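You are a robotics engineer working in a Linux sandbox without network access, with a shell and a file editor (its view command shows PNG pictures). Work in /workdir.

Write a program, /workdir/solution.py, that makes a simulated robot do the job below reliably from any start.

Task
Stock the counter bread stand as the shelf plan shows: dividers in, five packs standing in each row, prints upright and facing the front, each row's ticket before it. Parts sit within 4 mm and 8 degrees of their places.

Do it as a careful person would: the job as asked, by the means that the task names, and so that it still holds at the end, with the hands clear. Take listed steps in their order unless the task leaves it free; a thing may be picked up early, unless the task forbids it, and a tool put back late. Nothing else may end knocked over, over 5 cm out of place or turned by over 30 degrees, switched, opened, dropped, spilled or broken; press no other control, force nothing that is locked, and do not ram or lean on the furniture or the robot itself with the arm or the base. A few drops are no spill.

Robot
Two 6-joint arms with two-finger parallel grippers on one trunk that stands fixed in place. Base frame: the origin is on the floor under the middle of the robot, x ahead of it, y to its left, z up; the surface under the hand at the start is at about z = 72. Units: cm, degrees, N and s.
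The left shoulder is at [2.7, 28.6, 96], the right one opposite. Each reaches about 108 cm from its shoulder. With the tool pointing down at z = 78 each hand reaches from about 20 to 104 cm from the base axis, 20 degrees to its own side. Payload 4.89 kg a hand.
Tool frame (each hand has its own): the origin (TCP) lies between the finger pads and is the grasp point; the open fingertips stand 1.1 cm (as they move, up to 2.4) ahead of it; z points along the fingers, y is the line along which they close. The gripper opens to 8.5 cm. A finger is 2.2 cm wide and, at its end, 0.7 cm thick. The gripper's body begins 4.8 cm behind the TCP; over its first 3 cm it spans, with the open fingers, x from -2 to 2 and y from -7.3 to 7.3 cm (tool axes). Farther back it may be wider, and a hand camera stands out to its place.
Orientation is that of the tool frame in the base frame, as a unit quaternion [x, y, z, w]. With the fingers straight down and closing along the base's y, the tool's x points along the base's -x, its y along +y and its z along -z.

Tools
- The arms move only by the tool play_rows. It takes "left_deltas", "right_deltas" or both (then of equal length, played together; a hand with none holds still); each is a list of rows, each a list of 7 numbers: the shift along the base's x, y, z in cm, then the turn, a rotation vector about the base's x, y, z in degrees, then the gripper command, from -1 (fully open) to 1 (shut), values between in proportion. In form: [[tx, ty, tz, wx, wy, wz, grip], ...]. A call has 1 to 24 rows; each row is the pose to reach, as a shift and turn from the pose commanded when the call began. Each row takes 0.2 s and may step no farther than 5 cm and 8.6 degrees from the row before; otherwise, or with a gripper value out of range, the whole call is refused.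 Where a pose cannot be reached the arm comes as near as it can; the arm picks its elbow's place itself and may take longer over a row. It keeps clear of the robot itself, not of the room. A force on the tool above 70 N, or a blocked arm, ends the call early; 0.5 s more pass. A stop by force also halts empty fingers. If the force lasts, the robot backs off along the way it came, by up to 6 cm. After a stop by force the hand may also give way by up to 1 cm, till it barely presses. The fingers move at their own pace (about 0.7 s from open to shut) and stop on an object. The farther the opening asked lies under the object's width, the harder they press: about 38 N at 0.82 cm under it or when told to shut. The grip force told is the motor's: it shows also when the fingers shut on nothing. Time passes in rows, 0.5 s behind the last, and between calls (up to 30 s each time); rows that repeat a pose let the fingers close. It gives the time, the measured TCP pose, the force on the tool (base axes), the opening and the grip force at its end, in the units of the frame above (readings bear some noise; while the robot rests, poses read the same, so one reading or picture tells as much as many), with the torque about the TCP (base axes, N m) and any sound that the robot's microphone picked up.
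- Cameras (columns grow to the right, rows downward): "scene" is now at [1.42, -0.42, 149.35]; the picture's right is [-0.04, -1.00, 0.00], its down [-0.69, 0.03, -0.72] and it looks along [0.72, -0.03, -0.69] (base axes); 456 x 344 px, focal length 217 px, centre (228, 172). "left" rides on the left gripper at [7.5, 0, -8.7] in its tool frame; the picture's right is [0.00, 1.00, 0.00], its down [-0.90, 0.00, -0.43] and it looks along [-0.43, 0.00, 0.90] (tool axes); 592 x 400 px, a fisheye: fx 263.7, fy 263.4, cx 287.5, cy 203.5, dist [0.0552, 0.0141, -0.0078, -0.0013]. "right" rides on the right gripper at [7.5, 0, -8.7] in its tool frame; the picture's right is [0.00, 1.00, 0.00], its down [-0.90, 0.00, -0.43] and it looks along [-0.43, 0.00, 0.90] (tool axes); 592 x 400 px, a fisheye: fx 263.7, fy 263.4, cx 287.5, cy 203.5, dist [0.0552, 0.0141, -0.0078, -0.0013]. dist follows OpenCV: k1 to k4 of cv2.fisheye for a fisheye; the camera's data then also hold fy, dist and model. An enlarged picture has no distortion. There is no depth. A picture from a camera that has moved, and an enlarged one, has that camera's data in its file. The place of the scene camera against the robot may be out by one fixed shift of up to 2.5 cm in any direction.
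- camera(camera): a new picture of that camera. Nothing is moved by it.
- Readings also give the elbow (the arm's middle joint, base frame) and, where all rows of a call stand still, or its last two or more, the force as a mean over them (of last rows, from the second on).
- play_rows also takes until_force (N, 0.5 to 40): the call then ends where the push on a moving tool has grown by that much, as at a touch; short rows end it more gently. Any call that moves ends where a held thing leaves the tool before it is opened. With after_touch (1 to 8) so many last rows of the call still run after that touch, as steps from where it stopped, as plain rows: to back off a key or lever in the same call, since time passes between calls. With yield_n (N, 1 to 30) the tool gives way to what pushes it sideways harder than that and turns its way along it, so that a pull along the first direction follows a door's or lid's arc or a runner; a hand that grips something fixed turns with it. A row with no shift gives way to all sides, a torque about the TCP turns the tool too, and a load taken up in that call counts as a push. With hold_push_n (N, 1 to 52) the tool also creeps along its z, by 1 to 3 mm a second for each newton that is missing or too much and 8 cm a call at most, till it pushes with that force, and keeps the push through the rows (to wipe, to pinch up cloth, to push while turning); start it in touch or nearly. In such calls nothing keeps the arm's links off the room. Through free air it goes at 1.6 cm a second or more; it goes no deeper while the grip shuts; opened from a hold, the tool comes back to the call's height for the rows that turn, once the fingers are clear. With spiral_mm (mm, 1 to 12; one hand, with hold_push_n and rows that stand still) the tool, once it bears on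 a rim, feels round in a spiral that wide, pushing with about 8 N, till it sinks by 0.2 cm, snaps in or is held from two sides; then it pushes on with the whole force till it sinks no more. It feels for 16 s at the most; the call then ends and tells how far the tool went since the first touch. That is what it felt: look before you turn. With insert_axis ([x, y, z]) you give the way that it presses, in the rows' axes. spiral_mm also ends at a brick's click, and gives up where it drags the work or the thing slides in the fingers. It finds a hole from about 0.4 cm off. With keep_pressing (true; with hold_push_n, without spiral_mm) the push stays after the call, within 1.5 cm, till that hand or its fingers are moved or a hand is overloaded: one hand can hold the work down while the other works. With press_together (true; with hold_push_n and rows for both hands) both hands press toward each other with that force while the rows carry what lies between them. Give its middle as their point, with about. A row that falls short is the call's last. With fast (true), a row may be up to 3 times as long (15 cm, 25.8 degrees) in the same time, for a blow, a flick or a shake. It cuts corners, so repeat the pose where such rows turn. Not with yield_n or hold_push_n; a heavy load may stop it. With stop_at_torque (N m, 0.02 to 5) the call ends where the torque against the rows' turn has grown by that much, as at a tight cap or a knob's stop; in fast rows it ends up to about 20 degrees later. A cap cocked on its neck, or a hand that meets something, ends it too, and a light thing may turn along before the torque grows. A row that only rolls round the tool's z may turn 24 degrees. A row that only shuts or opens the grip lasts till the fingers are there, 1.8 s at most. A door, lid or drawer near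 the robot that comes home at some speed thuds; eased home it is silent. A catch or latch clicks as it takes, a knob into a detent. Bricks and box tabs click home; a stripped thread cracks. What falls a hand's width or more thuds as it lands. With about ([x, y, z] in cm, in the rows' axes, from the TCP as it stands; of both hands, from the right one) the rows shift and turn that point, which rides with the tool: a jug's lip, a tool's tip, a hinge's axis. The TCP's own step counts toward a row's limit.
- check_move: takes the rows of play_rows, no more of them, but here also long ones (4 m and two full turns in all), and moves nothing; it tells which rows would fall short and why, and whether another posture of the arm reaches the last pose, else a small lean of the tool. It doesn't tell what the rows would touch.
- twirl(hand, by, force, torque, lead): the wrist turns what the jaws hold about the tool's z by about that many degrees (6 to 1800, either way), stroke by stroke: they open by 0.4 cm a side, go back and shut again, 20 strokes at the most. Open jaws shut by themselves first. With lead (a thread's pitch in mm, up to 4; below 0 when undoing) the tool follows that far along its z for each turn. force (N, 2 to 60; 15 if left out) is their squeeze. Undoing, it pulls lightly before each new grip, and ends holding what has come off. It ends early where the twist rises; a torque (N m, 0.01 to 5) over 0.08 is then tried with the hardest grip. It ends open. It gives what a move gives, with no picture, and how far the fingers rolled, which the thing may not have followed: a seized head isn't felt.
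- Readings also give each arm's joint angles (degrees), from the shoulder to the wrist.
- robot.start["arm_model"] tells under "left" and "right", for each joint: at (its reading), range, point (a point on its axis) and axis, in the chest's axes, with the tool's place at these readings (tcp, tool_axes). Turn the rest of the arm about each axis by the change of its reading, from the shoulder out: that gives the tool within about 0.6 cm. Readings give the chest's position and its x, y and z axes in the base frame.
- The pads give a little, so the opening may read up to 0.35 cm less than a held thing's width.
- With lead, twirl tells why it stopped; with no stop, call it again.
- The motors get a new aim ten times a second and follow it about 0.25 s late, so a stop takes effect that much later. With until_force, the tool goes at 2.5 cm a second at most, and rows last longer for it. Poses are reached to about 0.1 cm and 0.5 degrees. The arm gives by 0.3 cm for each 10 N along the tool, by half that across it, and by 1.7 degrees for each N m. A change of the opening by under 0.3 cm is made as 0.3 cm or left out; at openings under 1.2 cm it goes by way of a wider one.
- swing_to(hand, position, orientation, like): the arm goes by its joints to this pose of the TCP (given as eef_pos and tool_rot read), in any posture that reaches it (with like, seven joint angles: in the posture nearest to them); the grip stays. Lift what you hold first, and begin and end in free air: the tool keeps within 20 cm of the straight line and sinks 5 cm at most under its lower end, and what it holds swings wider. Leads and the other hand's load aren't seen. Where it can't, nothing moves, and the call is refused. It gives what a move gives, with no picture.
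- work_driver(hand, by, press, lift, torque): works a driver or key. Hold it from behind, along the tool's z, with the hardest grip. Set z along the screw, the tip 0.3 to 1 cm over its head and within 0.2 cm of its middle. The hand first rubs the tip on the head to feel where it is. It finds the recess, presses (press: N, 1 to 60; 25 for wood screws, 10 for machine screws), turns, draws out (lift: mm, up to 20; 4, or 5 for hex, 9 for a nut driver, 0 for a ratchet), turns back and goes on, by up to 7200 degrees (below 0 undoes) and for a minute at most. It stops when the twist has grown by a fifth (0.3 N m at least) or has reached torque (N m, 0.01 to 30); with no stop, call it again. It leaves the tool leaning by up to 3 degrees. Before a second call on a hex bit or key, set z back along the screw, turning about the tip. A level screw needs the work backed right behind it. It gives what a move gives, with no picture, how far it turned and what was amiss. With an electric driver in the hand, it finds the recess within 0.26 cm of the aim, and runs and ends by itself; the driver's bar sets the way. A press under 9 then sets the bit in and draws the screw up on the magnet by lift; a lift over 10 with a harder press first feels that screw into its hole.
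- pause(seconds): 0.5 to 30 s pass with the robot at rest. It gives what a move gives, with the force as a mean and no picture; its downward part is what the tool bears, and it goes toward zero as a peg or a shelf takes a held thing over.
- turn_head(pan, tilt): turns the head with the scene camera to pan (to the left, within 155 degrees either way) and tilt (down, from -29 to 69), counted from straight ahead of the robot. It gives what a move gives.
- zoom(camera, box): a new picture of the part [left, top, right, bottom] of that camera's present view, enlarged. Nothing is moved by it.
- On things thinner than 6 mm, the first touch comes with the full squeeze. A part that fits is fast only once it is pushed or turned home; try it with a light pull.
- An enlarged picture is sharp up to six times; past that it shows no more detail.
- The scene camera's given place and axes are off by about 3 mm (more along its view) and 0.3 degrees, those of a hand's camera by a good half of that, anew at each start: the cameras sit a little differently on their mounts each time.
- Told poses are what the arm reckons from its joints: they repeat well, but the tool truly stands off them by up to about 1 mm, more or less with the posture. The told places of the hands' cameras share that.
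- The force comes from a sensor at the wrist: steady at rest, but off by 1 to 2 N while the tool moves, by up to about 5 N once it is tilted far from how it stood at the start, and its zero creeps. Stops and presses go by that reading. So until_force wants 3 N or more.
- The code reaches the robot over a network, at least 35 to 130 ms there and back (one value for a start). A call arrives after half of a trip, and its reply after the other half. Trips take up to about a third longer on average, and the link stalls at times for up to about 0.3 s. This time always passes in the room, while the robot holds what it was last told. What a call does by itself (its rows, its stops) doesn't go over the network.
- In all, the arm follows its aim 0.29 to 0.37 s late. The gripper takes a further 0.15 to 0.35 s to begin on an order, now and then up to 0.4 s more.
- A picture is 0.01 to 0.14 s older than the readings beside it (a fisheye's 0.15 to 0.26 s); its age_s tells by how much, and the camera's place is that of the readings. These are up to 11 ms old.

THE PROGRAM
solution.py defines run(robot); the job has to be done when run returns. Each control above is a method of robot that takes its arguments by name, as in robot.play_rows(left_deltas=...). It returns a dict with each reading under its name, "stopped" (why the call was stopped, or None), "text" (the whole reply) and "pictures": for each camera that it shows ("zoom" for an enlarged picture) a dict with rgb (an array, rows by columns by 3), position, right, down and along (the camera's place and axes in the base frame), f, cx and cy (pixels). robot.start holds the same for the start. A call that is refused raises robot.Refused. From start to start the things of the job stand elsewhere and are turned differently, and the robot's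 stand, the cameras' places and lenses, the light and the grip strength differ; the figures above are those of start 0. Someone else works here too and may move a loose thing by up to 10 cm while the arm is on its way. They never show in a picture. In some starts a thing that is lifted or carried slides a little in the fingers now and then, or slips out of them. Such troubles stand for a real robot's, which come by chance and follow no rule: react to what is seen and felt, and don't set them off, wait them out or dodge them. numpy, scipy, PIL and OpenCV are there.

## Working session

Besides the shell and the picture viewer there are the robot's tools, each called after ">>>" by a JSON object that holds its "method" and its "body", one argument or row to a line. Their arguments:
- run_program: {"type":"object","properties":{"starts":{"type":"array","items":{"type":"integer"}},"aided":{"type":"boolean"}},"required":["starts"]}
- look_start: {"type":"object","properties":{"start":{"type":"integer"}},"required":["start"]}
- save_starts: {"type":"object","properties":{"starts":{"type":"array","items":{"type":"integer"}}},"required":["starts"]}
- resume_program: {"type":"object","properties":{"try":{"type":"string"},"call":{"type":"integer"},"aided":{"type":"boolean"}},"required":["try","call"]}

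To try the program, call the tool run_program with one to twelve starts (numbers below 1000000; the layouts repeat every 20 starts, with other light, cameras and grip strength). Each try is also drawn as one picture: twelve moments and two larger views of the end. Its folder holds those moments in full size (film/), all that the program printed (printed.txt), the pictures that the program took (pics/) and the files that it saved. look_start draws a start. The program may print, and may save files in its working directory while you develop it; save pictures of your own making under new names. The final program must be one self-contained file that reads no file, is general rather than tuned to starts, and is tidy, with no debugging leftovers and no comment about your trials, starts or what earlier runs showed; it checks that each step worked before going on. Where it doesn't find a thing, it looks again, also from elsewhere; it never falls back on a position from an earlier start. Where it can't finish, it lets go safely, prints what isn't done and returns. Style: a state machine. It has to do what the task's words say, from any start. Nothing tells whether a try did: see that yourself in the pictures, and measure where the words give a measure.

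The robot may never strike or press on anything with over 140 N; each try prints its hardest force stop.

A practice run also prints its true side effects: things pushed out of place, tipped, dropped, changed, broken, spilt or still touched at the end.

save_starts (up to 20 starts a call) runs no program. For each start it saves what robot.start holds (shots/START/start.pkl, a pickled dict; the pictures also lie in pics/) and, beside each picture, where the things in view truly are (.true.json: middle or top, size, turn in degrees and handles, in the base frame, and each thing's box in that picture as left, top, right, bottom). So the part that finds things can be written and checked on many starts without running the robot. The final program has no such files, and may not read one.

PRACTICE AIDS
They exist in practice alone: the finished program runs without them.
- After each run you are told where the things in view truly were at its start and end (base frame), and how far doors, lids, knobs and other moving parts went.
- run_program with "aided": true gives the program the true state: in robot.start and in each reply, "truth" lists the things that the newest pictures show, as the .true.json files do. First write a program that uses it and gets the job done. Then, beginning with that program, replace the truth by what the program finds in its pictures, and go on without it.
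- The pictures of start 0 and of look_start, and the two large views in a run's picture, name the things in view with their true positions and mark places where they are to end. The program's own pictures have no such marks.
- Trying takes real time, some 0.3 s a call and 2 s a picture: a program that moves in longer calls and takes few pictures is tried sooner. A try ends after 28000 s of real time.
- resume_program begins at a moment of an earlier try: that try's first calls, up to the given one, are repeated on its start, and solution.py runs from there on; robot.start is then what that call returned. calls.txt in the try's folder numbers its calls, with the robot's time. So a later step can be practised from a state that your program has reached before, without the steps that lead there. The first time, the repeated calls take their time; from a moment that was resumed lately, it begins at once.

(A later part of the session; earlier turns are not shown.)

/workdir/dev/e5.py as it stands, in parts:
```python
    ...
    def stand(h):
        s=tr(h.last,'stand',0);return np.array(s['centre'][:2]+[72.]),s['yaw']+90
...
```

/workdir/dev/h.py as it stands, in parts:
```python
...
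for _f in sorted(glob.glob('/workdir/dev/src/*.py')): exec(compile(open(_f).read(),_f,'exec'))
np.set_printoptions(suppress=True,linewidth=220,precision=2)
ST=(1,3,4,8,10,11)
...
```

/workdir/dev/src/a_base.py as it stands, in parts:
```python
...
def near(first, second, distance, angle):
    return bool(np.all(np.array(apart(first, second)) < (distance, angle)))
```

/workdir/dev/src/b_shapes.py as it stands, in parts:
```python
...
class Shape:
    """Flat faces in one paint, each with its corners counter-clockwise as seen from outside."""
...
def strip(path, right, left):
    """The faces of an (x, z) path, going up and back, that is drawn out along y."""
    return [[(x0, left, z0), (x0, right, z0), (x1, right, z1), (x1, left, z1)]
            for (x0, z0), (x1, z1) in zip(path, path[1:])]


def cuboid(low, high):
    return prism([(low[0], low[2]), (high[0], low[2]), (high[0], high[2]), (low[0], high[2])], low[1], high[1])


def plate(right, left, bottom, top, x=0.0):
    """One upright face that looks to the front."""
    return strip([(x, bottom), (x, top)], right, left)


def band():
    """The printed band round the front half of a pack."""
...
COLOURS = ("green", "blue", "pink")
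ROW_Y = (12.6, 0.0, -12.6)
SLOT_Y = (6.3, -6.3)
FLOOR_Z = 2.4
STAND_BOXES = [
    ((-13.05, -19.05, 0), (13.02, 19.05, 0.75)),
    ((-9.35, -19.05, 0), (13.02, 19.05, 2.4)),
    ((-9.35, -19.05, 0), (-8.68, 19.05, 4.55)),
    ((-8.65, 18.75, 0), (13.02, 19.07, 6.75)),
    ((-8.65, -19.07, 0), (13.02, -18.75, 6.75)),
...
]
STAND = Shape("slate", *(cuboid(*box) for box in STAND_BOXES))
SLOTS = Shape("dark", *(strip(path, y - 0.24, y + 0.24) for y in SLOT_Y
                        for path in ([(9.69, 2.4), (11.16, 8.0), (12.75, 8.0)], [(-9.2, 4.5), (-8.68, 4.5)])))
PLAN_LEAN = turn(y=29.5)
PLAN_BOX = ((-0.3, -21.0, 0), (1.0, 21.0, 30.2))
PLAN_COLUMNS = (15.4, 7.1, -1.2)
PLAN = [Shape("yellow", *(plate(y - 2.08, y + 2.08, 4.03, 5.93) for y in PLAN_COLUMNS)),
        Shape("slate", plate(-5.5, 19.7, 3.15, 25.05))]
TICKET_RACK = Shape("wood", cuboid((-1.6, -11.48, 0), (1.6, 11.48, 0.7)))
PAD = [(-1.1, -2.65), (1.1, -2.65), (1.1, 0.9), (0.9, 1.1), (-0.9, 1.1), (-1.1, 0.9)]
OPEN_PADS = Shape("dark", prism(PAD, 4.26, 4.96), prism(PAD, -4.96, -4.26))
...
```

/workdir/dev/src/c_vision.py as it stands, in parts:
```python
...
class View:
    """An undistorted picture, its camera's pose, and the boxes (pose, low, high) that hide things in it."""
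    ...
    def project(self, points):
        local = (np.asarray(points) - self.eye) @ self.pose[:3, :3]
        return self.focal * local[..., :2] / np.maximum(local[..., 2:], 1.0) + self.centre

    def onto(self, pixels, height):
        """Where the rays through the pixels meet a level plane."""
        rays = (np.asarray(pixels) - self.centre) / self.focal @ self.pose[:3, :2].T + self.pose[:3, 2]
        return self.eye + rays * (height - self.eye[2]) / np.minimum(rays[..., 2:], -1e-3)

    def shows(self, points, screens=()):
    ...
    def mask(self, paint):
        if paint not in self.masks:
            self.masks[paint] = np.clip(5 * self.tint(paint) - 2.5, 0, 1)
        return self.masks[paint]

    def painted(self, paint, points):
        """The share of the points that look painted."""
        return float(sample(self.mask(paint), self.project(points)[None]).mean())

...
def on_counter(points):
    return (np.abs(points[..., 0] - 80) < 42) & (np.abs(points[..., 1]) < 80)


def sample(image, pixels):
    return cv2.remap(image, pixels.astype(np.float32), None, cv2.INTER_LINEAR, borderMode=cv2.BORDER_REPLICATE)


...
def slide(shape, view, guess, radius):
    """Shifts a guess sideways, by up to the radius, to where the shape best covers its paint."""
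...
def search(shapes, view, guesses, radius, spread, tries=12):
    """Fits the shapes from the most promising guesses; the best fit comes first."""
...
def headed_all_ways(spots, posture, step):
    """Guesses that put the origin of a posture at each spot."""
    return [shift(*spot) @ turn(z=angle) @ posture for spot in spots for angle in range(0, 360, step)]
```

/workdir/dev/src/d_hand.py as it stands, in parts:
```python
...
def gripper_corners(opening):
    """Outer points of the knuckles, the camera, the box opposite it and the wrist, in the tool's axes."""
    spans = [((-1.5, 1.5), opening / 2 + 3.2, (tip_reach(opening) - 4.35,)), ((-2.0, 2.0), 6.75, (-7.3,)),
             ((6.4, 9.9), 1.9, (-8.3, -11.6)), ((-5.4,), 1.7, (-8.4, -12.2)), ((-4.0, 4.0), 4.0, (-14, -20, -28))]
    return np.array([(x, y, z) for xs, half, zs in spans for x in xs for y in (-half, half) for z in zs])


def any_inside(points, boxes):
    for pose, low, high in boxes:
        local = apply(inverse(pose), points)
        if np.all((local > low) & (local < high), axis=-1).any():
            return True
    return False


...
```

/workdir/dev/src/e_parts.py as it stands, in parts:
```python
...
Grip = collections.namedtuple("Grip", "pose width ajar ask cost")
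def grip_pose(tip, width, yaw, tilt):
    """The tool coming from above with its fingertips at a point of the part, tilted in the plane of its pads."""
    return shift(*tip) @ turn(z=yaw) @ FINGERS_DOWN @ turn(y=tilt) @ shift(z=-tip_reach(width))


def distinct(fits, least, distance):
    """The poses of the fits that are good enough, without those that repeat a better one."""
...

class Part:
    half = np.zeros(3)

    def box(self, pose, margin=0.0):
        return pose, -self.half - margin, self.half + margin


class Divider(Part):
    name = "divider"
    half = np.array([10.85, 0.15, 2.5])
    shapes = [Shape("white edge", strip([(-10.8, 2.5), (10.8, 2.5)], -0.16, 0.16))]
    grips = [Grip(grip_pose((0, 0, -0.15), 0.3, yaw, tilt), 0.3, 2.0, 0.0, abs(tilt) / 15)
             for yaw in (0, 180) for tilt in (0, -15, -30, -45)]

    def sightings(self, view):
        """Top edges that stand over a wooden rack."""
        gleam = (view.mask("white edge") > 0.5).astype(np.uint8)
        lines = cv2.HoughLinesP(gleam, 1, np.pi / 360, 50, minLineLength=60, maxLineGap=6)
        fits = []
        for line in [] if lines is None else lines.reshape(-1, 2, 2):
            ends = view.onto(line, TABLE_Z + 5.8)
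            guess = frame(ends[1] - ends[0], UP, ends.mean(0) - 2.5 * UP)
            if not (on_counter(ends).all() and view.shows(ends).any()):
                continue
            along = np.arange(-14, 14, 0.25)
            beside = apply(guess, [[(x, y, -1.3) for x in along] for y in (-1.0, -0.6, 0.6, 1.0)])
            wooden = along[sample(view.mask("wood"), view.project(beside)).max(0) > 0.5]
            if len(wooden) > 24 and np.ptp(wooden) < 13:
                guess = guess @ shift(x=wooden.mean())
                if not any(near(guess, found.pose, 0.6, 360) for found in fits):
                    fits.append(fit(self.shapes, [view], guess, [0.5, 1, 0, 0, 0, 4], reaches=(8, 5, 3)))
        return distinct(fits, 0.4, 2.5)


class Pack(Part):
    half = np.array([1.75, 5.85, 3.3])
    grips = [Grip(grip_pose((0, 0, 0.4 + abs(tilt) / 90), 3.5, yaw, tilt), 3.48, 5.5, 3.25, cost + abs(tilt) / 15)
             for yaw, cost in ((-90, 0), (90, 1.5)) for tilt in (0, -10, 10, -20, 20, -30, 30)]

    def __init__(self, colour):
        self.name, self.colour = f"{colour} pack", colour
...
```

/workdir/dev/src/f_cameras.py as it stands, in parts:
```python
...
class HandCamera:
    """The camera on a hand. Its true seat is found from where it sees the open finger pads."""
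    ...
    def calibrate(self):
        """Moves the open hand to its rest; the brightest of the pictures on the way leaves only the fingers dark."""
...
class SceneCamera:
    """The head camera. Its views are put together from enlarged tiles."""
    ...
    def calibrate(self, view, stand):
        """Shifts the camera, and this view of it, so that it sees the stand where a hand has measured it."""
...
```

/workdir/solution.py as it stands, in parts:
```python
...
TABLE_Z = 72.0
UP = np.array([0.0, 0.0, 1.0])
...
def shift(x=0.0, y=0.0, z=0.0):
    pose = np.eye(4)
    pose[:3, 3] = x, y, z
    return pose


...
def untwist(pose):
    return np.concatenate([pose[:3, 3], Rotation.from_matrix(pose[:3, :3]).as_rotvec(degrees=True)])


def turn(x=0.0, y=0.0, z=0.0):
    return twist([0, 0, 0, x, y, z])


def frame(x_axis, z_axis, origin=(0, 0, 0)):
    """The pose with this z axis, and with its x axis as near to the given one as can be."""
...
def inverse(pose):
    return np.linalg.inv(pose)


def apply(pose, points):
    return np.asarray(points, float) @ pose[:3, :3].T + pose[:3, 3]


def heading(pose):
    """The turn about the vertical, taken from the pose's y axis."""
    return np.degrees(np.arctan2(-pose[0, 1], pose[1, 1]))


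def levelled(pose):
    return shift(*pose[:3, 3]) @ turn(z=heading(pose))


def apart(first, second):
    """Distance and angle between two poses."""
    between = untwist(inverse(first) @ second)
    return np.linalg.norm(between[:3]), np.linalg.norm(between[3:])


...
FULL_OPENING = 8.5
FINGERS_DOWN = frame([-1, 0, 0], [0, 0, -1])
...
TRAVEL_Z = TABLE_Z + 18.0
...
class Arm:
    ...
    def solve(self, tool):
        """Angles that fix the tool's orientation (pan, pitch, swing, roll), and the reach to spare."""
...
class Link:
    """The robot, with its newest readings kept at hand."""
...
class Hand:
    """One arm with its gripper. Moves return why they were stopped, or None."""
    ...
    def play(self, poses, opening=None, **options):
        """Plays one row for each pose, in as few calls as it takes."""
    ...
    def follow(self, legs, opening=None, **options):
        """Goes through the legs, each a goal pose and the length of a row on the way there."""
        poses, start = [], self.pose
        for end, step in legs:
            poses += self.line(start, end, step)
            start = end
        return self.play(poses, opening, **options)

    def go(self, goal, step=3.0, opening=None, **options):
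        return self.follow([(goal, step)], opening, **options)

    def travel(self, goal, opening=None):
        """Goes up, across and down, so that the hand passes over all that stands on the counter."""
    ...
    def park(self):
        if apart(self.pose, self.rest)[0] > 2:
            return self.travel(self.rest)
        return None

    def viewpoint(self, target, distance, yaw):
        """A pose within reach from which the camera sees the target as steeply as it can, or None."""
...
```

```bash
cd /workdir/dev && python - <<'E'
s=open('src/e_parts.py').read()
a=s.index('class Part:')
s=s[:a]+'''class Part:
    """What the kinds of part have in common. Each kind gives:

    half: half its size; shapes: what is seen of it; grips: the ways to hold it;
    play_in_hand, play_in_seat: how far its pose may be off there;
    entry: the height over its seat at which it is still free; push: the force that ends its way down;
    probes: sideways shifts to try in turn if it catches; let_go: by how much the fingers open from it."""

    half = np.zeros(3)
    probes = [(0, 0)]

    def box(self, pose, margin=0.0):
        return pose, -self.half - margin, self.half + margin

    def as_gripped(self, pose):
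        """The pose that the part takes when the fingers close on it."""
        return levelled(pose)

    def as_set_down(self, seat):
        return seat


class Divider(Part):
    name = "divider"
    half = np.array([10.85, 0.15, 2.5])
    shapes = [Shape("white edge", strip([(-10.8, 2.5), (10.8, 2.5)], -0.16, 0.16))]
    grips = [Grip(grip_pose((0, 0, -0.15), 0.3, yaw, tilt), 0.3, 2.0, 0.0, abs(tilt) / 15)
             for yaw in (0, 180) for tilt in (0, -15, -30, -45)]
    play_in_hand, play_in_seat = [0.6, 0.05, 0.1, 0, 0.7, 0.4], [0.4, 0.15, 0.3, 0, 1.5, 0.5]
    entry, push, let_go = 6.4, 8, 1.2
    probes = [(0, 0), (0, 0), (0, 0.15), (0, -0.15), (-0.3, 0), (0.3, 0)]

    def clues(self, view):
        """Wood that is far from all print comes first."""
        prints = [spot for paint in (*COLOURS, "yellow") for spot in view.spots(paint, TABLE_Z + 4, 4)]
        return sorted(view.spots("wood", TABLE_Z + 2, 10),
                      key=lambda spot: -min([12, *(np.linalg.norm(spot - other) for other in prints)]))[:3]

    def sightings(self, view, expected=None):
        """Top edges that stand over a wooden rack."""
        gleam = (view.mask("white edge") > 0.5).astype(np.uint8)
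        lines = cv2.HoughLinesP(gleam, 1, np.pi / 360, 50, minLineLength=60, maxLineGap=6)
        fits = []
        for line in [] if lines is None else lines.reshape(-1, 2, 2):
            ends = view.onto(line, TABLE_Z + 5.8)
            if not (on_counter(ends).all() and view.shows(ends).any()):
                continue
            guess = frame((ends[1] - ends[0]) * np.sign(ends[1, 0] - ends[0, 0] + 1e-6), UP, ends.mean(0) - 2.5 * UP)
            along = np.arange(-16, 16, 0.25)
            beside = apply(guess, [[(x, y, -1.3) for x in along] for y in (-1.0, -0.6, 0.6, 1.0)])
            wooden = along[sample(view.mask("wood"), view.project(beside)).max(0) > 0.5]
            if len(wooden) > 24 and np.ptp(wooden) < 13:
                guess = guess @ shift(x=wooden.min() + 5)
                if not any(near(guess, found.pose, 0.6, 1) for found in fits):
                    fits.append(fit(self.shapes, [view], guess, [0.5, 1, 0, 0, 0, 4], reaches=(8, 5, 3)))
        return sorted(distinct(fits, 0.4, 2.5), key=lambda pose: abs(pose[1, 3]))


class Pack(Part):
    half = np.array([1.75, 5.85, 3.3])
    grips = [Grip(grip_pose((0, 0, 0.4 + abs(tilt) / 90), 3.5, yaw, tilt), 3.48, 5.5, 3.25, cost + abs(tilt) / 15)
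             for yaw, cost in ((-90, 0), (90, 1.5)) for tilt in (0, -10, 10, -20, 20, -30, 30)]
    play_in_hand, play_in_seat = [0.05, 0.5, 0.25, 4, 5, 1.5], [1.0, 0.4, 0.05, 1, 10, 5]
    entry, push, let_go = 7.2, 4, 0.55

    def __init__(self, colour):
        self.name, self.colour = f"{colour} pack", colour
        self.shapes = [Shape(colour, band())]

    def clues(self, view):
        spots = view.spots(self.colour, TABLE_Z + 5.5, 8)
        return [np.mean([other for other in spots if np.linalg.norm(other - spot) < 16], axis=0) for spot in spots]

    def sightings(self, view, expected=None):
        """Standing packs; those with none in front of them come first."""
        guesses = headed_all_ways(view.spots(self.colour, TABLE_Z + 5.7, 4), shift(0.8, -2.3, -2) @ turn(y=15), 20)
        poses = distinct(search(self.shapes, view, guesses, 2.5, [2, 2, 0.1, 1, 3, 15], tries=30), 0.62, 3.0)
        return sorted(poses, key=lambda pose: sum((inverse(pose) @ other)[0, 3] < -1 for other in poses))

    def as_gripped(self, pose):
        upright = levelled(pose)
        return upright @ shift(x=-2.3 * pose[:3, 2] @ upright[:3, 0])

    def as_set_down(self, seat):
        """Upright on the place of its bottom, which leaves room for a finger behind it."""
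        return levelled(seat) @ shift(x=-3.1 * seat[0, 2])


class Ticket(Part):
    half = np.array([0.2, 2.8, 2.2])
    grips = ([Grip(grip_pose((0, 0, 0.3), 0.4, yaw, tilt), 0.4, 1.8, 0.0, abs(tilt) / 15)
              for yaw in (-90, 90) for tilt in (0, -15, 15, -30, 30, 45)]
             + [Grip(grip_pose((0, 0, 1.0), 0, 0, tilt) @ shift(z=1.8), 5.6, 6.6, 5.3, 4 + abs(tilt) / 15)
                for tilt in (-15, -25, -35, -45)])
    play_in_hand, play_in_seat = [0.1, 0.3, 0.2, 3, 1.5, 1], [0.3, 0.3, 0.3, 3, 3, 2]
    entry, push, let_go = 1.6, 6, 0.9
    probes = [(0, 0), (0, 0), (0.17, 0), (-0.17, 0), (0, 0.2), (0, -0.2)]

    def __init__(self, colour):
        self.name, self.colour = f"{colour} ticket", colour
        self.shapes = [Shape((colour, "yellow"), cuboid((-0.2, -2.8, -1.1), self.half)),
                       Shape("yellow", plate(-2.58, 2.58, -1.1, 1.0, -0.2))]

    def clues(self, view):
        return [pose[:3, 3] for pose in self.sightings(view)] + view.spots("yellow", TABLE_Z + 3, 10)

    def sightings(self, view, expected=None):
        """The ticket with its price in view, or from any side if it is where it was expected."""
        def along(pose, x, z):
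            return apply(pose, [(x, y, z) for y in np.linspace(-2.3, 2.3, 12)])

        fits = [] if expected is None else search(self.shapes, view, [expected], 1.5, [0.5, 0.5, 0.05, 0, 1.5, 4])
        if not distinct(fits, 0.5, 0):
            guesses = headed_all_ways(view.spots("yellow", TABLE_Z + 3, 4), np.eye(4), 15)
            guesses = [guess for guess in guesses if apply(inverse(guess), view.eye)[0] < -2]
            fits = [found for found in search(self.shapes, view, guesses, 2.5, [2, 2, 0.05, 0, 1, 10], tries=24)
                    if view.painted("yellow", along(found.pose, -0.2, 0.3)) > 0.3]
        fits = [found for found in fits if view.painted(self.colour, along(found.pose, -0.1, 2.1)) > 0.2]
        return distinct(fits, 0.5, 4.0)[:1]


'''
open('src/e_parts.py','w').write(s)
s=open('src/b_shapes.py').read()
s=s.replace('TICKET_RACK = Shape("wood", cuboid((-1.6, -11.48, 0), (1.6, 11.48, 0.7)))\n','').replace("FLOOR_Z = 2.4\n","")
s=s.replace("STAND = Shape","HOLDER_BOXES = [((-13.3, y - 3.5, 0), (-11.5, y + 3.5, 1.9)) for y in ROW_Y]\nSTAND = Shape")
open('src/b_shapes.py','w').write(s)
E
cat > src/g_job.py <<'E'
# ---------------------------------------------------------------- what is known of the counter

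# seat: the part's pose in the stand's axes.
Task = collections.namedtuple("Task", "part seat")
Leg = collections.namedtuple("Leg", "cost hand grip seat")

COUNTER = np.array([(x, y, TABLE_Z + z) for x, z in ((48, 0), (118, 28)) for y in (-72, 66)])


class GiveUp(Exception):
    pass


class Counter:
    """The stand with the parts that are in it, and the shelf plan behind it."""

    def __init__(self):
        self.stand = self.plan = self.order = None
        self.placed = []

    def find_stand(self, view):
        guesses = headed_all_ways(view.spots("slate", TABLE_Z + 3, 25), shift(z=-3), 15)
        fits = search([STAND], view, guesses, 15, [3, 3, 1.5, 0, 0, 8])
        if fits and fits[0].share > 0.7:
            self.stand = shift(z=TABLE_Z - fits[0].pose[2, 3]) @ fits[0].pose
        return self.stand is not None

    def read_plan(self, view):
        """Finds the card, and reads the rows' colours off it from left to right."""
        label = shift(z=-4.3) @ PLAN_LEAN @ shift(y=-PLAN_COLUMNS[1])
        guesses = [shift(*spot) @ turn(z=angle) @ label
                   for spot in view.spots("yellow", TABLE_Z + 4.4, 8) for angle in range(-45, 46, 15)]
        for card in distinct(search(PLAN, view, guesses, 6, [3, 3, 0.3, 0, 0, 10]), 0.65, 0)[:1]:
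            stripes = [apply(card, [(0, y + 1.1, z) for z in range(9, 24)]) for y in PLAN_COLUMNS]
            order = [max(COLOURS, key=lambda colour: view.painted(colour, stripe)) for stripe in stripes]
            if len(set(order)) == 3:
                self.plan, self.order = card, order
        return self.plan is not None

    def plan_boxes(self):
        return [] if self.plan is None else [(self.plan, *PLAN_BOX)]

    def part_boxes(self, margin=0.0, but=None):
        return [task.part.box(self.stand @ task.seat, margin) for task in self.placed if task is not but]

    def stand_boxes(self):
        return [(self.stand, *box) for box in STAND_BOXES]

    def obstacles(self):
        low_things = (np.eye(4), (0, -200, 0), (200, 200, TABLE_Z + 3.5))
        return [low_things, *self.plan_boxes(), *self.stand_boxes(), *self.part_boxes()]

    def fit_stand(self, view, guess, spread, screens=()):
        """Fits the stand's outline together with the slots, or the dividers in them."""
        dividers = [task for task in self.placed if isinstance(task.part, Divider)]
        shapes = [STAND, *(Shape("white edge", [apply(seat, part.shapes[0].faces[0])]) for part, seat in dividers)]
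        hidden = [*screens, *((guess, *box) for box in HOLDER_BOXES)]
        for part, seat in self.placed:
            hidden.append(part.box(guess @ seat @ shift(z=-0.4 * isinstance(part, Divider)), 0.3))
        return fit(shapes + [SLOTS] * (len(dividers) < 2), [view], guess, spread, hidden)

    def tasks(self):
        """The job in the plan's order. The middle row comes last, so that packs can change hands in it."""
        divider, packs = Divider(), [Pack(colour) for colour in self.order]
        return ([Task(divider, shift(1.8, y, 4.9)) for y in SLOT_Y]
                + [Task(packs[row], shift(8.7 - 3.7 * place, ROW_Y[row], 5.7) @ turn(y=15))
                   for row in (0, 2, 1) for place in range(5)]
                + [Task(Ticket(colour), shift(-12.25, y, 3.0)) for colour, y in zip(self.order, ROW_Y)])

    def stops(self, part):
        """Free seats where a part can be left for another hand or grip."""
        def count(y):
            return sum(isinstance(task.part, type(part)) and abs(task.seat[1, 3] - y) < 3 for task in self.placed)

        if isinstance(part, Pack):
            return [shift(-6.5, y, 5.7) for y in ROW_Y if count(y) < 4]
        if isinstance(part, Ticket):
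            return [shift(-12.25, y, 3.0) @ turn(z=yaw) for y in ROW_Y if not count(y) for yaw in (0, 180)]
        return []


def first_leg(counter, hands, task, source):
    """The first leg of the easiest way to bring a part to its seat, or None."""
    part, obstacles = task.part, counter.obstacles()

    def holds(pose):
        costs = {}
        for hand, (index, grip) in itertools.product(hands, enumerate(part.grips)):
            tool = pose @ grip.pose
            if (all(hand.arm.reaches(shift(z=lift) @ tool) for lift in (0, TRAVEL_Z - tool[2, 3]))
                    and not any_inside(apply(tool, gripper_corners(grip.width + part.let_go)), obstacles)):
                strain = 0.5 * max(0.0, 2.5 - hand.arm.solve(tool)[1])
                costs[hand, index] = grip.cost / 2 + strain + abs(tool[1, 3] - hand.arm.base[1]) / 100
        return costs

    def easiest(start, seat, end):
        legs = [Leg(start[key] + end[key], key[0], part.grips[key[1]], seat) for key in start if key in end]
        return min(legs, key=lambda leg: leg.cost, default=Leg(np.inf, None, None, seat))

    seats = [task.seat, task.seat @ turn(z=180)] if isinstance(part, Divider) else [task.seat]
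    start, ends = holds(part.as_gripped(source)), [holds(counter.stand @ part.as_set_down(seat)) for seat in seats]
    ways = [easiest(start, seat, end) for seat, end in zip(seats, ends)]
    for stop in counter.stops(part):
        if min(way.cost for way in ways) > 4 and apart(counter.stand @ stop, source)[0] > 3:
            between = holds(counter.stand @ stop)
            leg = easiest(start, stop, between)
            ways.append(leg._replace(cost=leg.cost + 3 + easiest(between, task.seat, ends[0]).cost))
    return min((way for way in ways if way.hand), key=lambda way: way.cost, default=None)


# ---------------------------------------------------------------- the state machine

class Job:
    """Each state is a method that does one step, checks it and returns the next state."""

    TRIES = 8

    def __init__(self, robot):
        self.link = Link(robot)
        self.hands = [Hand(self.link, side) for side in ("left", "right")]
        self.cameras = {hand: HandCamera(hand) for hand in self.hands}
        self.scene = SceneCamera(self.link)
        self.counter = Counter()
        self.hand = self.hands[0]
        self.todo, self.leg, self.held, self.overview = None, None, None, None
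        self.loose = {}
        self.visits = collections.Counter()

    def run(self):
        state = self.prepare
        while state:
            self.visits[state] += 1
            try:
                if self.visits[state] > 3 * self.TRIES:
                    raise GiveUp(f"the step '{state.__name__}' does not succeed")
                state = state()
            except (GiveUp, self.link.robot.Refused) as reason:
                state = self.give_up(reason)

    # -- helpers

    @property
    def task(self):
        return self.todo[0]

    @property
    def part(self):
        return self.task.part

    def use(self, hand):
        """Only one hand works over the counter at a time."""
        if hand is not self.hand:
            self.hand.park()
            self.hand = hand
        return hand

    def look(self, box=None):
        return self.cameras[self.hand].look(box)

    def look_at(self, spot, distance, yaw=0.0):
        """A view of a spot from the hand on its side, or None if no hand gets there."""
        for hand in sorted(self.hands, key=lambda hand: abs(hand.arm.base[1] - spot[1]) - 20 * (hand is self.hand)):
            pose = hand.viewpoint(spot, distance, yaw)
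            if pose is not None and not self.use(hand).travel(pose, FULL_OPENING):
                return self.look()
        return None

    def look_over_counter(self):
        self.hand.park()
        self.overview = self.scene.look(COUNTER, self.counter.plan_boxes())
        return self.overview

    def loose_parts(self, view, expected=None):
        """The poses of the parts of the present kind that the view shows, apart from those in their seats."""
        view.screens += self.counter.part_boxes(0.2)
        return [pose for pose in self.part.sightings(view, expected)
                if not any_inside(pose[:3, 3], self.counter.part_boxes(0.3) + self.counter.plan_boxes())]

    def holding(self):
        grip = self.leg.grip
        return max(grip.ask + 0.04, 0.15) < self.hand.opening < grip.width + 0.5 and self.hand.squeeze > 1

    def measure_stand(self, view, screens=()):
        """Brings the stand's pose up to date; False if the view doesn't show it near its last place."""
        found = self.counter.fit_stand(view, self.counter.stand, [0.3, 0.3, 0.1, 0, 0, 0.6], screens)
        note("stand", found.share, found.pose)
        if found.share > 0.55:
            self.counter.stand = shift(z=TABLE_Z - found.pose[2, 3]) @ found.pose
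        return found.share > 0.55

    # -- states

    def prepare(self):
        for hand in self.hands:
            self.cameras[hand].calibrate()
            hand.park()
        return self.survey

    def survey(self):
        counter, overview = self.counter, self.look_over_counter()
        if not counter.find_stand(overview):
            raise GiveUp("the stand is not to be seen")
        view = self.look_at(counter.stand[:3, 3], 36)
        found = fit([STAND, SLOTS], [view], slide(STAND, view, counter.stand, 14).pose, [2, 2, 0.1, 0, 0, 3],
                    reaches=(24, 12, 6, 3))
        counter.stand = found.pose
        if not self.measure_stand(view):
            return self.survey
        self.scene.calibrate(overview, counter.stand)
        if not counter.read_plan(overview):
            raise GiveUp("the shelf plan is not to be seen")
        overview.screens = counter.plan_boxes()
        for hand in self.hands:
            hand.tall_things = counter.plan_boxes()
        self.todo = counter.tasks()
        return self.choose

    def choose(self):
        self.visits.clear()
        if not self.todo:
            return self.finish
        return self.approach if self.loose.get(self.part) else self.find

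    def find(self):
        """Has a hand look wherever the scene camera gives a clue to the part."""
        if self.visits[self.find] > 1:
            self.look_over_counter()
        self.overview.screens = self.counter.plan_boxes() + self.counter.part_boxes(0.5)
        tried = []
        for clue in self.part.clues(self.overview):
            if all(np.linalg.norm(clue - other) > 8 for other in tried):
                tried.append(clue)
                view = self.look_at(clue, 25)
                self.loose[self.part] = self.loose_parts(view) if view else []
                if self.loose[self.part]:
                    return self.approach
        if self.visits[self.find] > 2:
            raise GiveUp(f"a {self.part.name} is not to be found")
        return self.find

    def approach(self):
        """Hovers over the part and looks again, till it is right under the fingers."""
        source = self.loose[self.part][0]
        self.leg = first_leg(self.counter, self.hands, self.task, source)
        if not self.leg:
            raise GiveUp(f"no hand can bring the {self.part.name} to its place")
        note("leg", self.leg.hand.side, untwist(self.leg.grip.pose @ inverse(FINGERS_DOWN))[3:], self.leg.seat[:3, 3])
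        hover = shift(z=8) @ self.part.as_gripped(source) @ self.leg.grip.pose
        if self.use(self.leg.hand).travel(hover, self.leg.grip.ajar):
            return self.approach
        view = self.look()
        if any_inside(source[:3, 3], [(self.counter.stand, (-14, -19, 0), (13, 19, 12))]):
            found = fit(self.part.shapes, [view], source, self.part.play_in_seat)
            seen = [found.pose] + self.loose[self.part][1:] if found.share > 0.4 else []
        else:
            seen = self.loose_parts(view, source)
        self.loose[self.part] = seen
        if not seen:
            return self.find
        note("part", self.part.name, 1, seen[0])
        return self.grasp if near(levelled(seen[0]), levelled(source), 1.5, 6) else self.approach

    def grasp(self):
        hand, grip = self.hand, self.leg.grip
        tool = self.part.as_gripped(self.loose[self.part][0]) @ grip.pose
        hand.go(shift(z=4.5) @ tool, 1.5)
        if not hand.go(tool, 0.5, until_force=6):
            hand.grip(grip.ask)
            if self.holding():
                self.held = inverse(grip.pose)
                self.loose[self.part].pop(0)
                self.visits[self.insert] = 0
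                return self.carry
            hand.grip(grip.ajar)
        hand.go(shift(z=8) @ tool, 2)
        return self.approach

    def carry(self):
        over = shift(z=self.part.entry + 1.5) @ self.part.as_set_down(self.leg.seat) @ inverse(self.held)
        if isinstance(self.part, Divider):
            over = shift(y=-self.leg.seat[1, 3], z=4) @ over
        self.hand.go(shift(z=3) @ self.hand.pose, 1)
        stopped = self.holding() and self.hand.travel(self.counter.stand @ over)
        if not self.holding():
            return self.lost
        return self.carry if stopped else self.align

    def align(self):
        """Measures the stand, and the part in the fingers, in one picture."""
        view, tool = self.look(WIDEST if isinstance(self.part, Divider) else WIDE), self.hand.pose
        if not self.measure_stand(view, [self.part.box(tool @ self.held, 0.4)]):
            raise GiveUp("the stand is gone")
        found = fit(self.part.shapes, [view], tool @ self.held, self.part.play_in_hand, reaches=(24, 12, 6, 4))
        note("part", self.part.name, found.share, found.pose)
        if found.share > 0.3:
            self.held = inverse(tool) @ found.pose
        return self.insert

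    def insert(self):
        hand, part, attempt = self.hand, self.part, self.visits[self.insert] - 1
        probe = shift(*part.probes[attempt % len(part.probes)])
        tool = self.counter.stand @ probe @ part.as_set_down(self.leg.seat) @ inverse(self.held)
        high = max(hand.pose[2, 3] - tool[2, 3], part.entry)
        hand.follow([(shift(z=high) @ tool, 2), (shift(z=part.entry) @ tool, 1.5)])
        if self.holding():
            hand.follow([(shift(z=0.5) @ tool, 0.4), (shift(z=-0.2) @ tool, 0.15)], until_force=part.push)
        if not self.holding():
            return self.lost
        note("in", (hand.pose - tool)[:3, 3], hand.force)
        if hand.pose[2, 3] - tool[2, 3] < 0.6:
            return self.release
        if attempt >= self.TRIES:
            raise GiveUp(f"the {part.name} does not go in")
        hand.go(shift(z=part.entry + 1.5) @ tool, 1)
        return self.align

    def release(self):
        hand, part = self.hand, self.part
        forward = shift(*(-0.2 * isinstance(part, Pack) * self.counter.stand[:3, 0]))
        hand.play([forward @ hand.pose] * 4, self.leg.grip.width + part.let_go)
        self.held = None
        hand.follow([(shift(z=3) @ hand.pose, 0.7), (shift(z=9) @ hand.pose, 2)])
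        return self.verify

    def verify(self):
        part, seat = self.part, self.counter.stand @ self.leg.seat
        leaned = self.visits[self.lean]
        guess = seat if leaned else self.counter.stand @ part.as_set_down(self.leg.seat)
        found = fit(part.shapes, [self.look()], guess, part.play_in_seat, self.counter.stand_boxes())
        note("part", part.name, found.share, found.pose)
        if found.share < 0.3:
            raise GiveUp("not there")
        if apart(self.leg.seat, self.task.seat)[0] > 0.1:
            self.loose[part].insert(0, found.pose)
            return self.approach
        if isinstance(part, Pack) and not leaned:
            self.standing = found.pose
            return self.lean
        self.counter.placed.append(self.todo.pop(0))
        return self.choose

    def lean(self):
        """Tips the pack back against the one behind it with the outside of the shut fingers."""
        hand, grip = self.hand, self.leg.grip
        foot = self.counter.stand @ self.part.as_set_down(self.task.seat)

        def at(x, z):
            return foot @ shift(x, 0, z) @ grip.pose

        hand.follow([(at(-3.2, 6), 1), (at(-3.2, 3.5), 1)], 0.0)
        hand.follow([(at(-3.2, 1.5), 0.5), (at(-1.1, 1.5), 0.25)], until_force=4)
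        hand.follow([(at(-1.8, 2), 0.5), (at(0, 9), 2)])
        hand.grip(grip.ajar)
        return self.verify

    def lost(self):
        """The part has left the fingers: it is looked for afresh."""
        self.held = None
        self.hand.grip(FULL_OPENING)
        self.loose[self.part] = []
        self.visits[self.find] = 1
        return self.find

    def finish(self):
        self.hand.park()
        print("The stand is stocked.")

    def give_up(self, reason):
        self.hand.park()
        print(f"Stopped: {reason}. Not done:", ", ".join(task.part.name for task in self.todo or []))


def run(robot):
    Job(robot).run()
E
sed -i 's/^PLAN_BOX = .*/PLAN_BOX = ((-1.2, -22.2, -1), (15.0, 22.2, 31.5))/' src/b_shapes.py
cat > z_log.py <<'E'


# ======== DEV LOGGER
import pickle,time,traceback
_EV=[];_OUT=[None];_J=[None];_TR=[None]
np.set_printoptions(suppress=True,precision=2,linewidth=200)
_N={'divider':'divider','green pack':'soft roll pack','blue pack':'milk roll pack','pink pack':'bean roll pack','green ticket':'soft roll ticket','blue ticket':'milk roll ticket','pink ticket':'bean roll ticket'}
def _truth(name):
    o=[]
    for t in _TR[0] or []:
        if name in t['name']:
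            P=shift(*t['centre'])@turn(z=t['yaw']+90)
            if 'stand' in t['name']: P[2,3]=72
            o.append((P,t))
    return o
def _w(*a):
    if _OUT[0] is None: _OUT[0]=open('res.txt','w')
    print(*[round(float(x),2) if isinstance(x,(float,np.floating)) else x for x in a],file=_OUT[0],flush=True)
def note(tag,*a):
    _EV.append(('note',tag,a))
    if tag=='stand':
        T=_truth('stand');P=a[1];_w('   stand',a[0],untwist(inverse(T[0][0])@P)[[0,1,2,5]] if T else (P[:3,3],round(heading(P),1)))
    elif tag=='part':
        P=a[2];T=sorted(_truth(_N[a[0]]),key=lambda t:apart(t[0],P)[0]);S=_J[0].counter.stand;r=untwist(inverse(levelled(P))@P)[3:5]
        e=''
        if T and apart(T[0][0],P)[0]<3: e='err %s dyaw %.1f truetilt %s'%(levelled(P)[:3,:3].T@(P-T[0][0])[:3,3],(heading(P)-heading(T[0][0])+90)%180-90,T[0][1]['tilt'])
        _w('   part',a[0],float(a[1]),'at',(inverse(S)@P)[:3,3],'roll,lean',r.round(1),'yaw %.1f'%heading(inverse(S)@P),e)
    else: _w('  ',tag,*a)
class _Proxy:
    def __init__(s,r): s.r=r;s.start=r.start;s.Refused=r.Refused;s.n=0;_TR[0]=r.start.get('truth')
    def __getattr__(s,name):
        def f(**k):
            r=getattr(s.r,name)(**k);s.n+=1
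            if r.get('truth'): _TR[0]=r['truth']
            _EV.append(('call',s.n,name,{a:b for a,b in r.items() if a not in('pictures','text')},[a for a in k]))
            if r.get('stopped'): _w('   STOP call',s.n,r['stopped'][:60],*[(r[h+'_eef_pos'],r[h+'_wrist_force']) for h in('left','right') if h+'_deltas' in k])
            if 'thud' in r['text']: _w('   THUD call',s.n)
            return r
        return f
_vi=View.__init__
def _view(s,picture,white,correction,screens=()):
    _vi(s,picture,white,correction,screens)
    if not np.isscalar(white):
        _EV.append(('view',dict(picture,rgb=cv2.imencode('.jpg',picture['rgb'][:,:,::-1],[1,96,cv2.IMWRITE_JPEG_SAMPLING_FACTOR,cv2.IMWRITE_JPEG_SAMPLING_FACTOR_444])[1]),white,correction,list(screens),_TR[0],_J[0].hand.pose,_J[0].counter.stand,_J[0].state))
        _w('   view',sum(e[0]=='view' for e in _EV)-1)
def run(robot):
    View.__init__=_view
    p=_Proxy(robot);job=_J[0]=Job(p);t0=time.time();job.state=''
    import inspect
    src=inspect.getsource(Job) if False else None
    names=list(vars(Job));names=names[names.index('prepare'):]
    def wrap(n,f):
        def g(*a):
            job.state=n
            _w(n,job.part.name if job.todo else '',len(job.counter.placed),'call',p.n,'t',job.link.readings.get('time_s'),*a);_EV.append(('state',n));return f(*a)
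        g.__name__=n;return g
    for n in names: setattr(job,n,wrap(n,getattr(job,n)))
    try: job.run()
    except Exception: _w(traceback.format_exc());print('CRASH')
    finally:
        try:
            if job.counter.stand is not None:
                v=job.scene.look(apply(job.counter.stand,[(x,y,z) for x in(-15,14) for y in(-20,20) for z in(0,10)]))
                cv2.imwrite('end.png',np.clip(v.colour[:,:,::-1]*200,0,255))
                if _TR[0]:
                    S=_truth('stand')[0][0]
                    for n in _N.values(): _w('END',n,*['(%.1f %.1f %.1f y%d t%d)'%(*(inverse(S)@P)[:3,3],heading(inverse(S)@P),t['tilt']) for P,t in _truth(n)])
        except Exception: _w(traceback.format_exc())
        _w('real',time.time()-t0);pickle.dump(_EV,open('log.pkl','wb'))
E
cat > b.sh <<'E'
#!/bin/bash
cd /workdir/dev
if [ "$1" = final ]; then cat src/*.py | grep -v '^ *note(' > ../solution.py; else cat src/*.py z_log.py "$@" > ../solution.py; fi
python -m pyflakes ../solution.py 2>/dev/null; python -c "import ast;ast.parse(open('/workdir/solution.py').read())"; wc -l ../solution.py
E
chmod +x b.sh; ./b.sh; sed -i 's/^np.set_printoptions/note=lambda *a:None\nnp.set_printoptions/' h.py
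```

```text
1229 ../solution.py
```

>>> {"method": "run_program", "body": {
  "starts": [7,12],
  "aided": true
}}

```text
start 7: the program crashed; ended at 0 s after 0 calls; force stops 0; side effects: none; picture: runs/010_start7/film.png
truly, at the start (base frame, cm): counter bread stand middle [70.8, -8.8, 76.0], turned -93.0 degrees; row divider middle [68.4, -53.5, 75.3], turned -70.0 degrees; row divider middle [69.6, -56.9, 75.3], turned -70.0 degrees; fresh soft roll pack middle [59.9, -40.7, 75.7], turned -88.0 degrees; fresh soft roll pack middle [65.1, -40.4, 75.7], turned -87.0 degrees; fresh soft roll pack middle [70.3, -40.1, 75.7], turned -87.0 degrees; fresh soft roll pack middle [75.5, -39.9, 75.7], turned -88.0 degrees; fresh soft roll pack middle [80.6, -39.6, 75.7], turned -88.0 degrees; soft roll ticket middle [88.4, -49.8, 75.0], turned -86.0 degrees; fresh milk roll pack middle [64.6, 37.5, 75.7], turned -98.0 degrees; fresh milk roll pack middle [69.7, 36.8, 75.7], turned -98.0 degrees; fresh milk roll pack middle [74.9, 36.1, 75.7], turned -98.0 degrees; fresh milk roll pack middle [80.0, 35.4, 75.7], turned -98.0 degrees; fresh milk roll pack middle [85.1, 34.8, 75.7], turned -99.0 degrees; milk roll ticket middle [87.3, -34.6, 75.0], turned -86.0 degrees; fresh bean roll pack middle [62.9, 25.1, 75.7], turned -98.0 degrees
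truly, at the end (base frame, cm): counter bread stand middle [70.8, -8.8, 76.0], turned -93.0 degrees; row divider middle [68.4, -53.5, 75.3], turned -70.0 degrees; row divider middle [69.6, -56.9, 75.3], turned -70.0 degrees; fresh soft roll pack middle [59.9, -40.7, 75.7], turned -88.0 degrees; fresh soft roll pack middle [65.1, -40.4, 75.7], turned -87.0 degrees; fresh soft roll pack middle [70.3, -40.1, 75.7], turned -87.0 degrees; fresh soft roll pack middle [75.5, -39.9, 75.7], turned -88.0 degrees; fresh soft roll pack middle [80.6, -39.6, 75.7], turned -88.0 degrees; soft roll ticket middle [88.4, -49.8, 75.0], turned -86.0 degrees; fresh milk roll pack middle [64.6, 37.5, 75.7], turned -98.0 degrees; fresh milk roll pack middle [69.7, 36.8, 75.7], turned -98.0 degrees; fresh milk roll pack middle [74.9, 36.1, 75.7], turned -98.0 degrees; fresh milk roll pack middle [80.0, 35.4, 75.7], turned -98.0 degrees; fresh milk roll pack middle [85.1, 34.8, 75.7], turned -99.0 degrees; milk roll ticket middle [87.3, -34.6, 75.0], turned -86.0 degrees; fresh bean roll pack middle [62.9, 25.1, 75.7], turned -98.0 degrees
Traceback (most recent call last):
  File "solution.py", line 1217, in run
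    for n in names: setattr(job,n,wrap(n,getattr(job,n)))
                    ~~~~~~~^^^^^^^^^^^^^^^^^^^^^^^^^^^^^^
TypeError: __dict__ must be set to a dictionary, not a 'function'

start 12: the program crashed; ended at 0 s after 0 calls; force stops 0; side effects: none; picture: runs/010_start12/film.png
truly, at the start (base frame, cm): counter bread stand middle [76.5, 1.0, 76.0], turned -90.0 degrees; row divider middle [71.3, -41.3, 75.3], turned -108.0 degrees; row divider middle [70.2, -44.8, 75.3], turned -108.0 degrees; fresh soft roll pack middle [58.0, -26.3, 75.7], turned -96.0 degrees; fresh soft roll pack middle [63.2, -26.9, 75.7], turned -96.0 degrees; fresh soft roll pack middle [68.4, -27.4, 75.7], turned -96.0 degrees; fresh soft roll pack middle [73.5, -27.9, 75.7], turned -96.0 degrees; fresh soft roll pack middle [78.6, -28.4, 75.7], turned -97.0 degrees; soft roll ticket middle [86.6, -42.1, 75.0], turned -96.0 degrees; fresh milk roll pack middle [65.0, 42.2, 75.7], turned -72.0 degrees; fresh milk roll pack middle [69.9, 43.8, 75.7], turned -72.0 degrees; fresh milk roll pack middle [74.9, 45.4, 75.7], turned -72.0 degrees; fresh milk roll pack middle [79.8, 47.1, 75.7], turned -72.0 degrees; fresh milk roll pack middle [84.6, 48.7, 75.7], turned -72.0 degrees; milk roll ticket middle [88.2, -27.0, 75.0], turned -96.0 degrees; fresh bean roll pack middle [68.9, 30.3, 75.7], turned -72.0 degrees
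truly, at the end (base frame, cm): counter bread stand middle [76.5, 1.0, 76.0], turned -90.0 degrees; row divider middle [71.3, -41.3, 75.3], turned -108.0 degrees; row divider middle [70.2, -44.8, 75.3], turned -108.0 degrees; fresh soft roll pack middle [58.0, -26.3, 75.7], turned -96.0 degrees; fresh soft roll pack middle [63.2, -26.9, 75.7], turned -96.0 degrees; fresh soft roll pack middle [68.4, -27.4, 75.7], turned -96.0 degrees; fresh soft roll pack middle [73.5, -27.9, 75.7], turned -96.0 degrees; fresh soft roll pack middle [78.6, -28.4, 75.7], turned -97.0 degrees; soft roll ticket middle [86.6, -42.1, 75.0], turned -96.0 degrees; fresh milk roll pack middle [65.0, 42.2, 75.7], turned -72.0 degrees; fresh milk roll pack middle [69.9, 43.8, 75.7], turned -72.0 degrees; fresh milk roll pack middle [74.9, 45.4, 75.7], turned -72.0 degrees; fresh milk roll pack middle [79.8, 47.1, 75.7], turned -72.0 degrees; fresh milk roll pack middle [84.6, 48.7, 75.7], turned -72.0 degrees; milk roll ticket middle [88.2, -27.0, 75.0], turned -96.0 degrees; fresh bean roll pack middle [68.9, 30.3, 75.7], turned -72.0 degrees
Traceback (most recent call last):
  File "solution.py", line 1217, in run
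    for n in names: setattr(job,n,wrap(n,getattr(job,n)))
                    ~~~~~~~^^^^^^^^^^^^^^^^^^^^^^^^^^^^^^
TypeError: __dict__ must be set to a dictionary, not a 'function'
```

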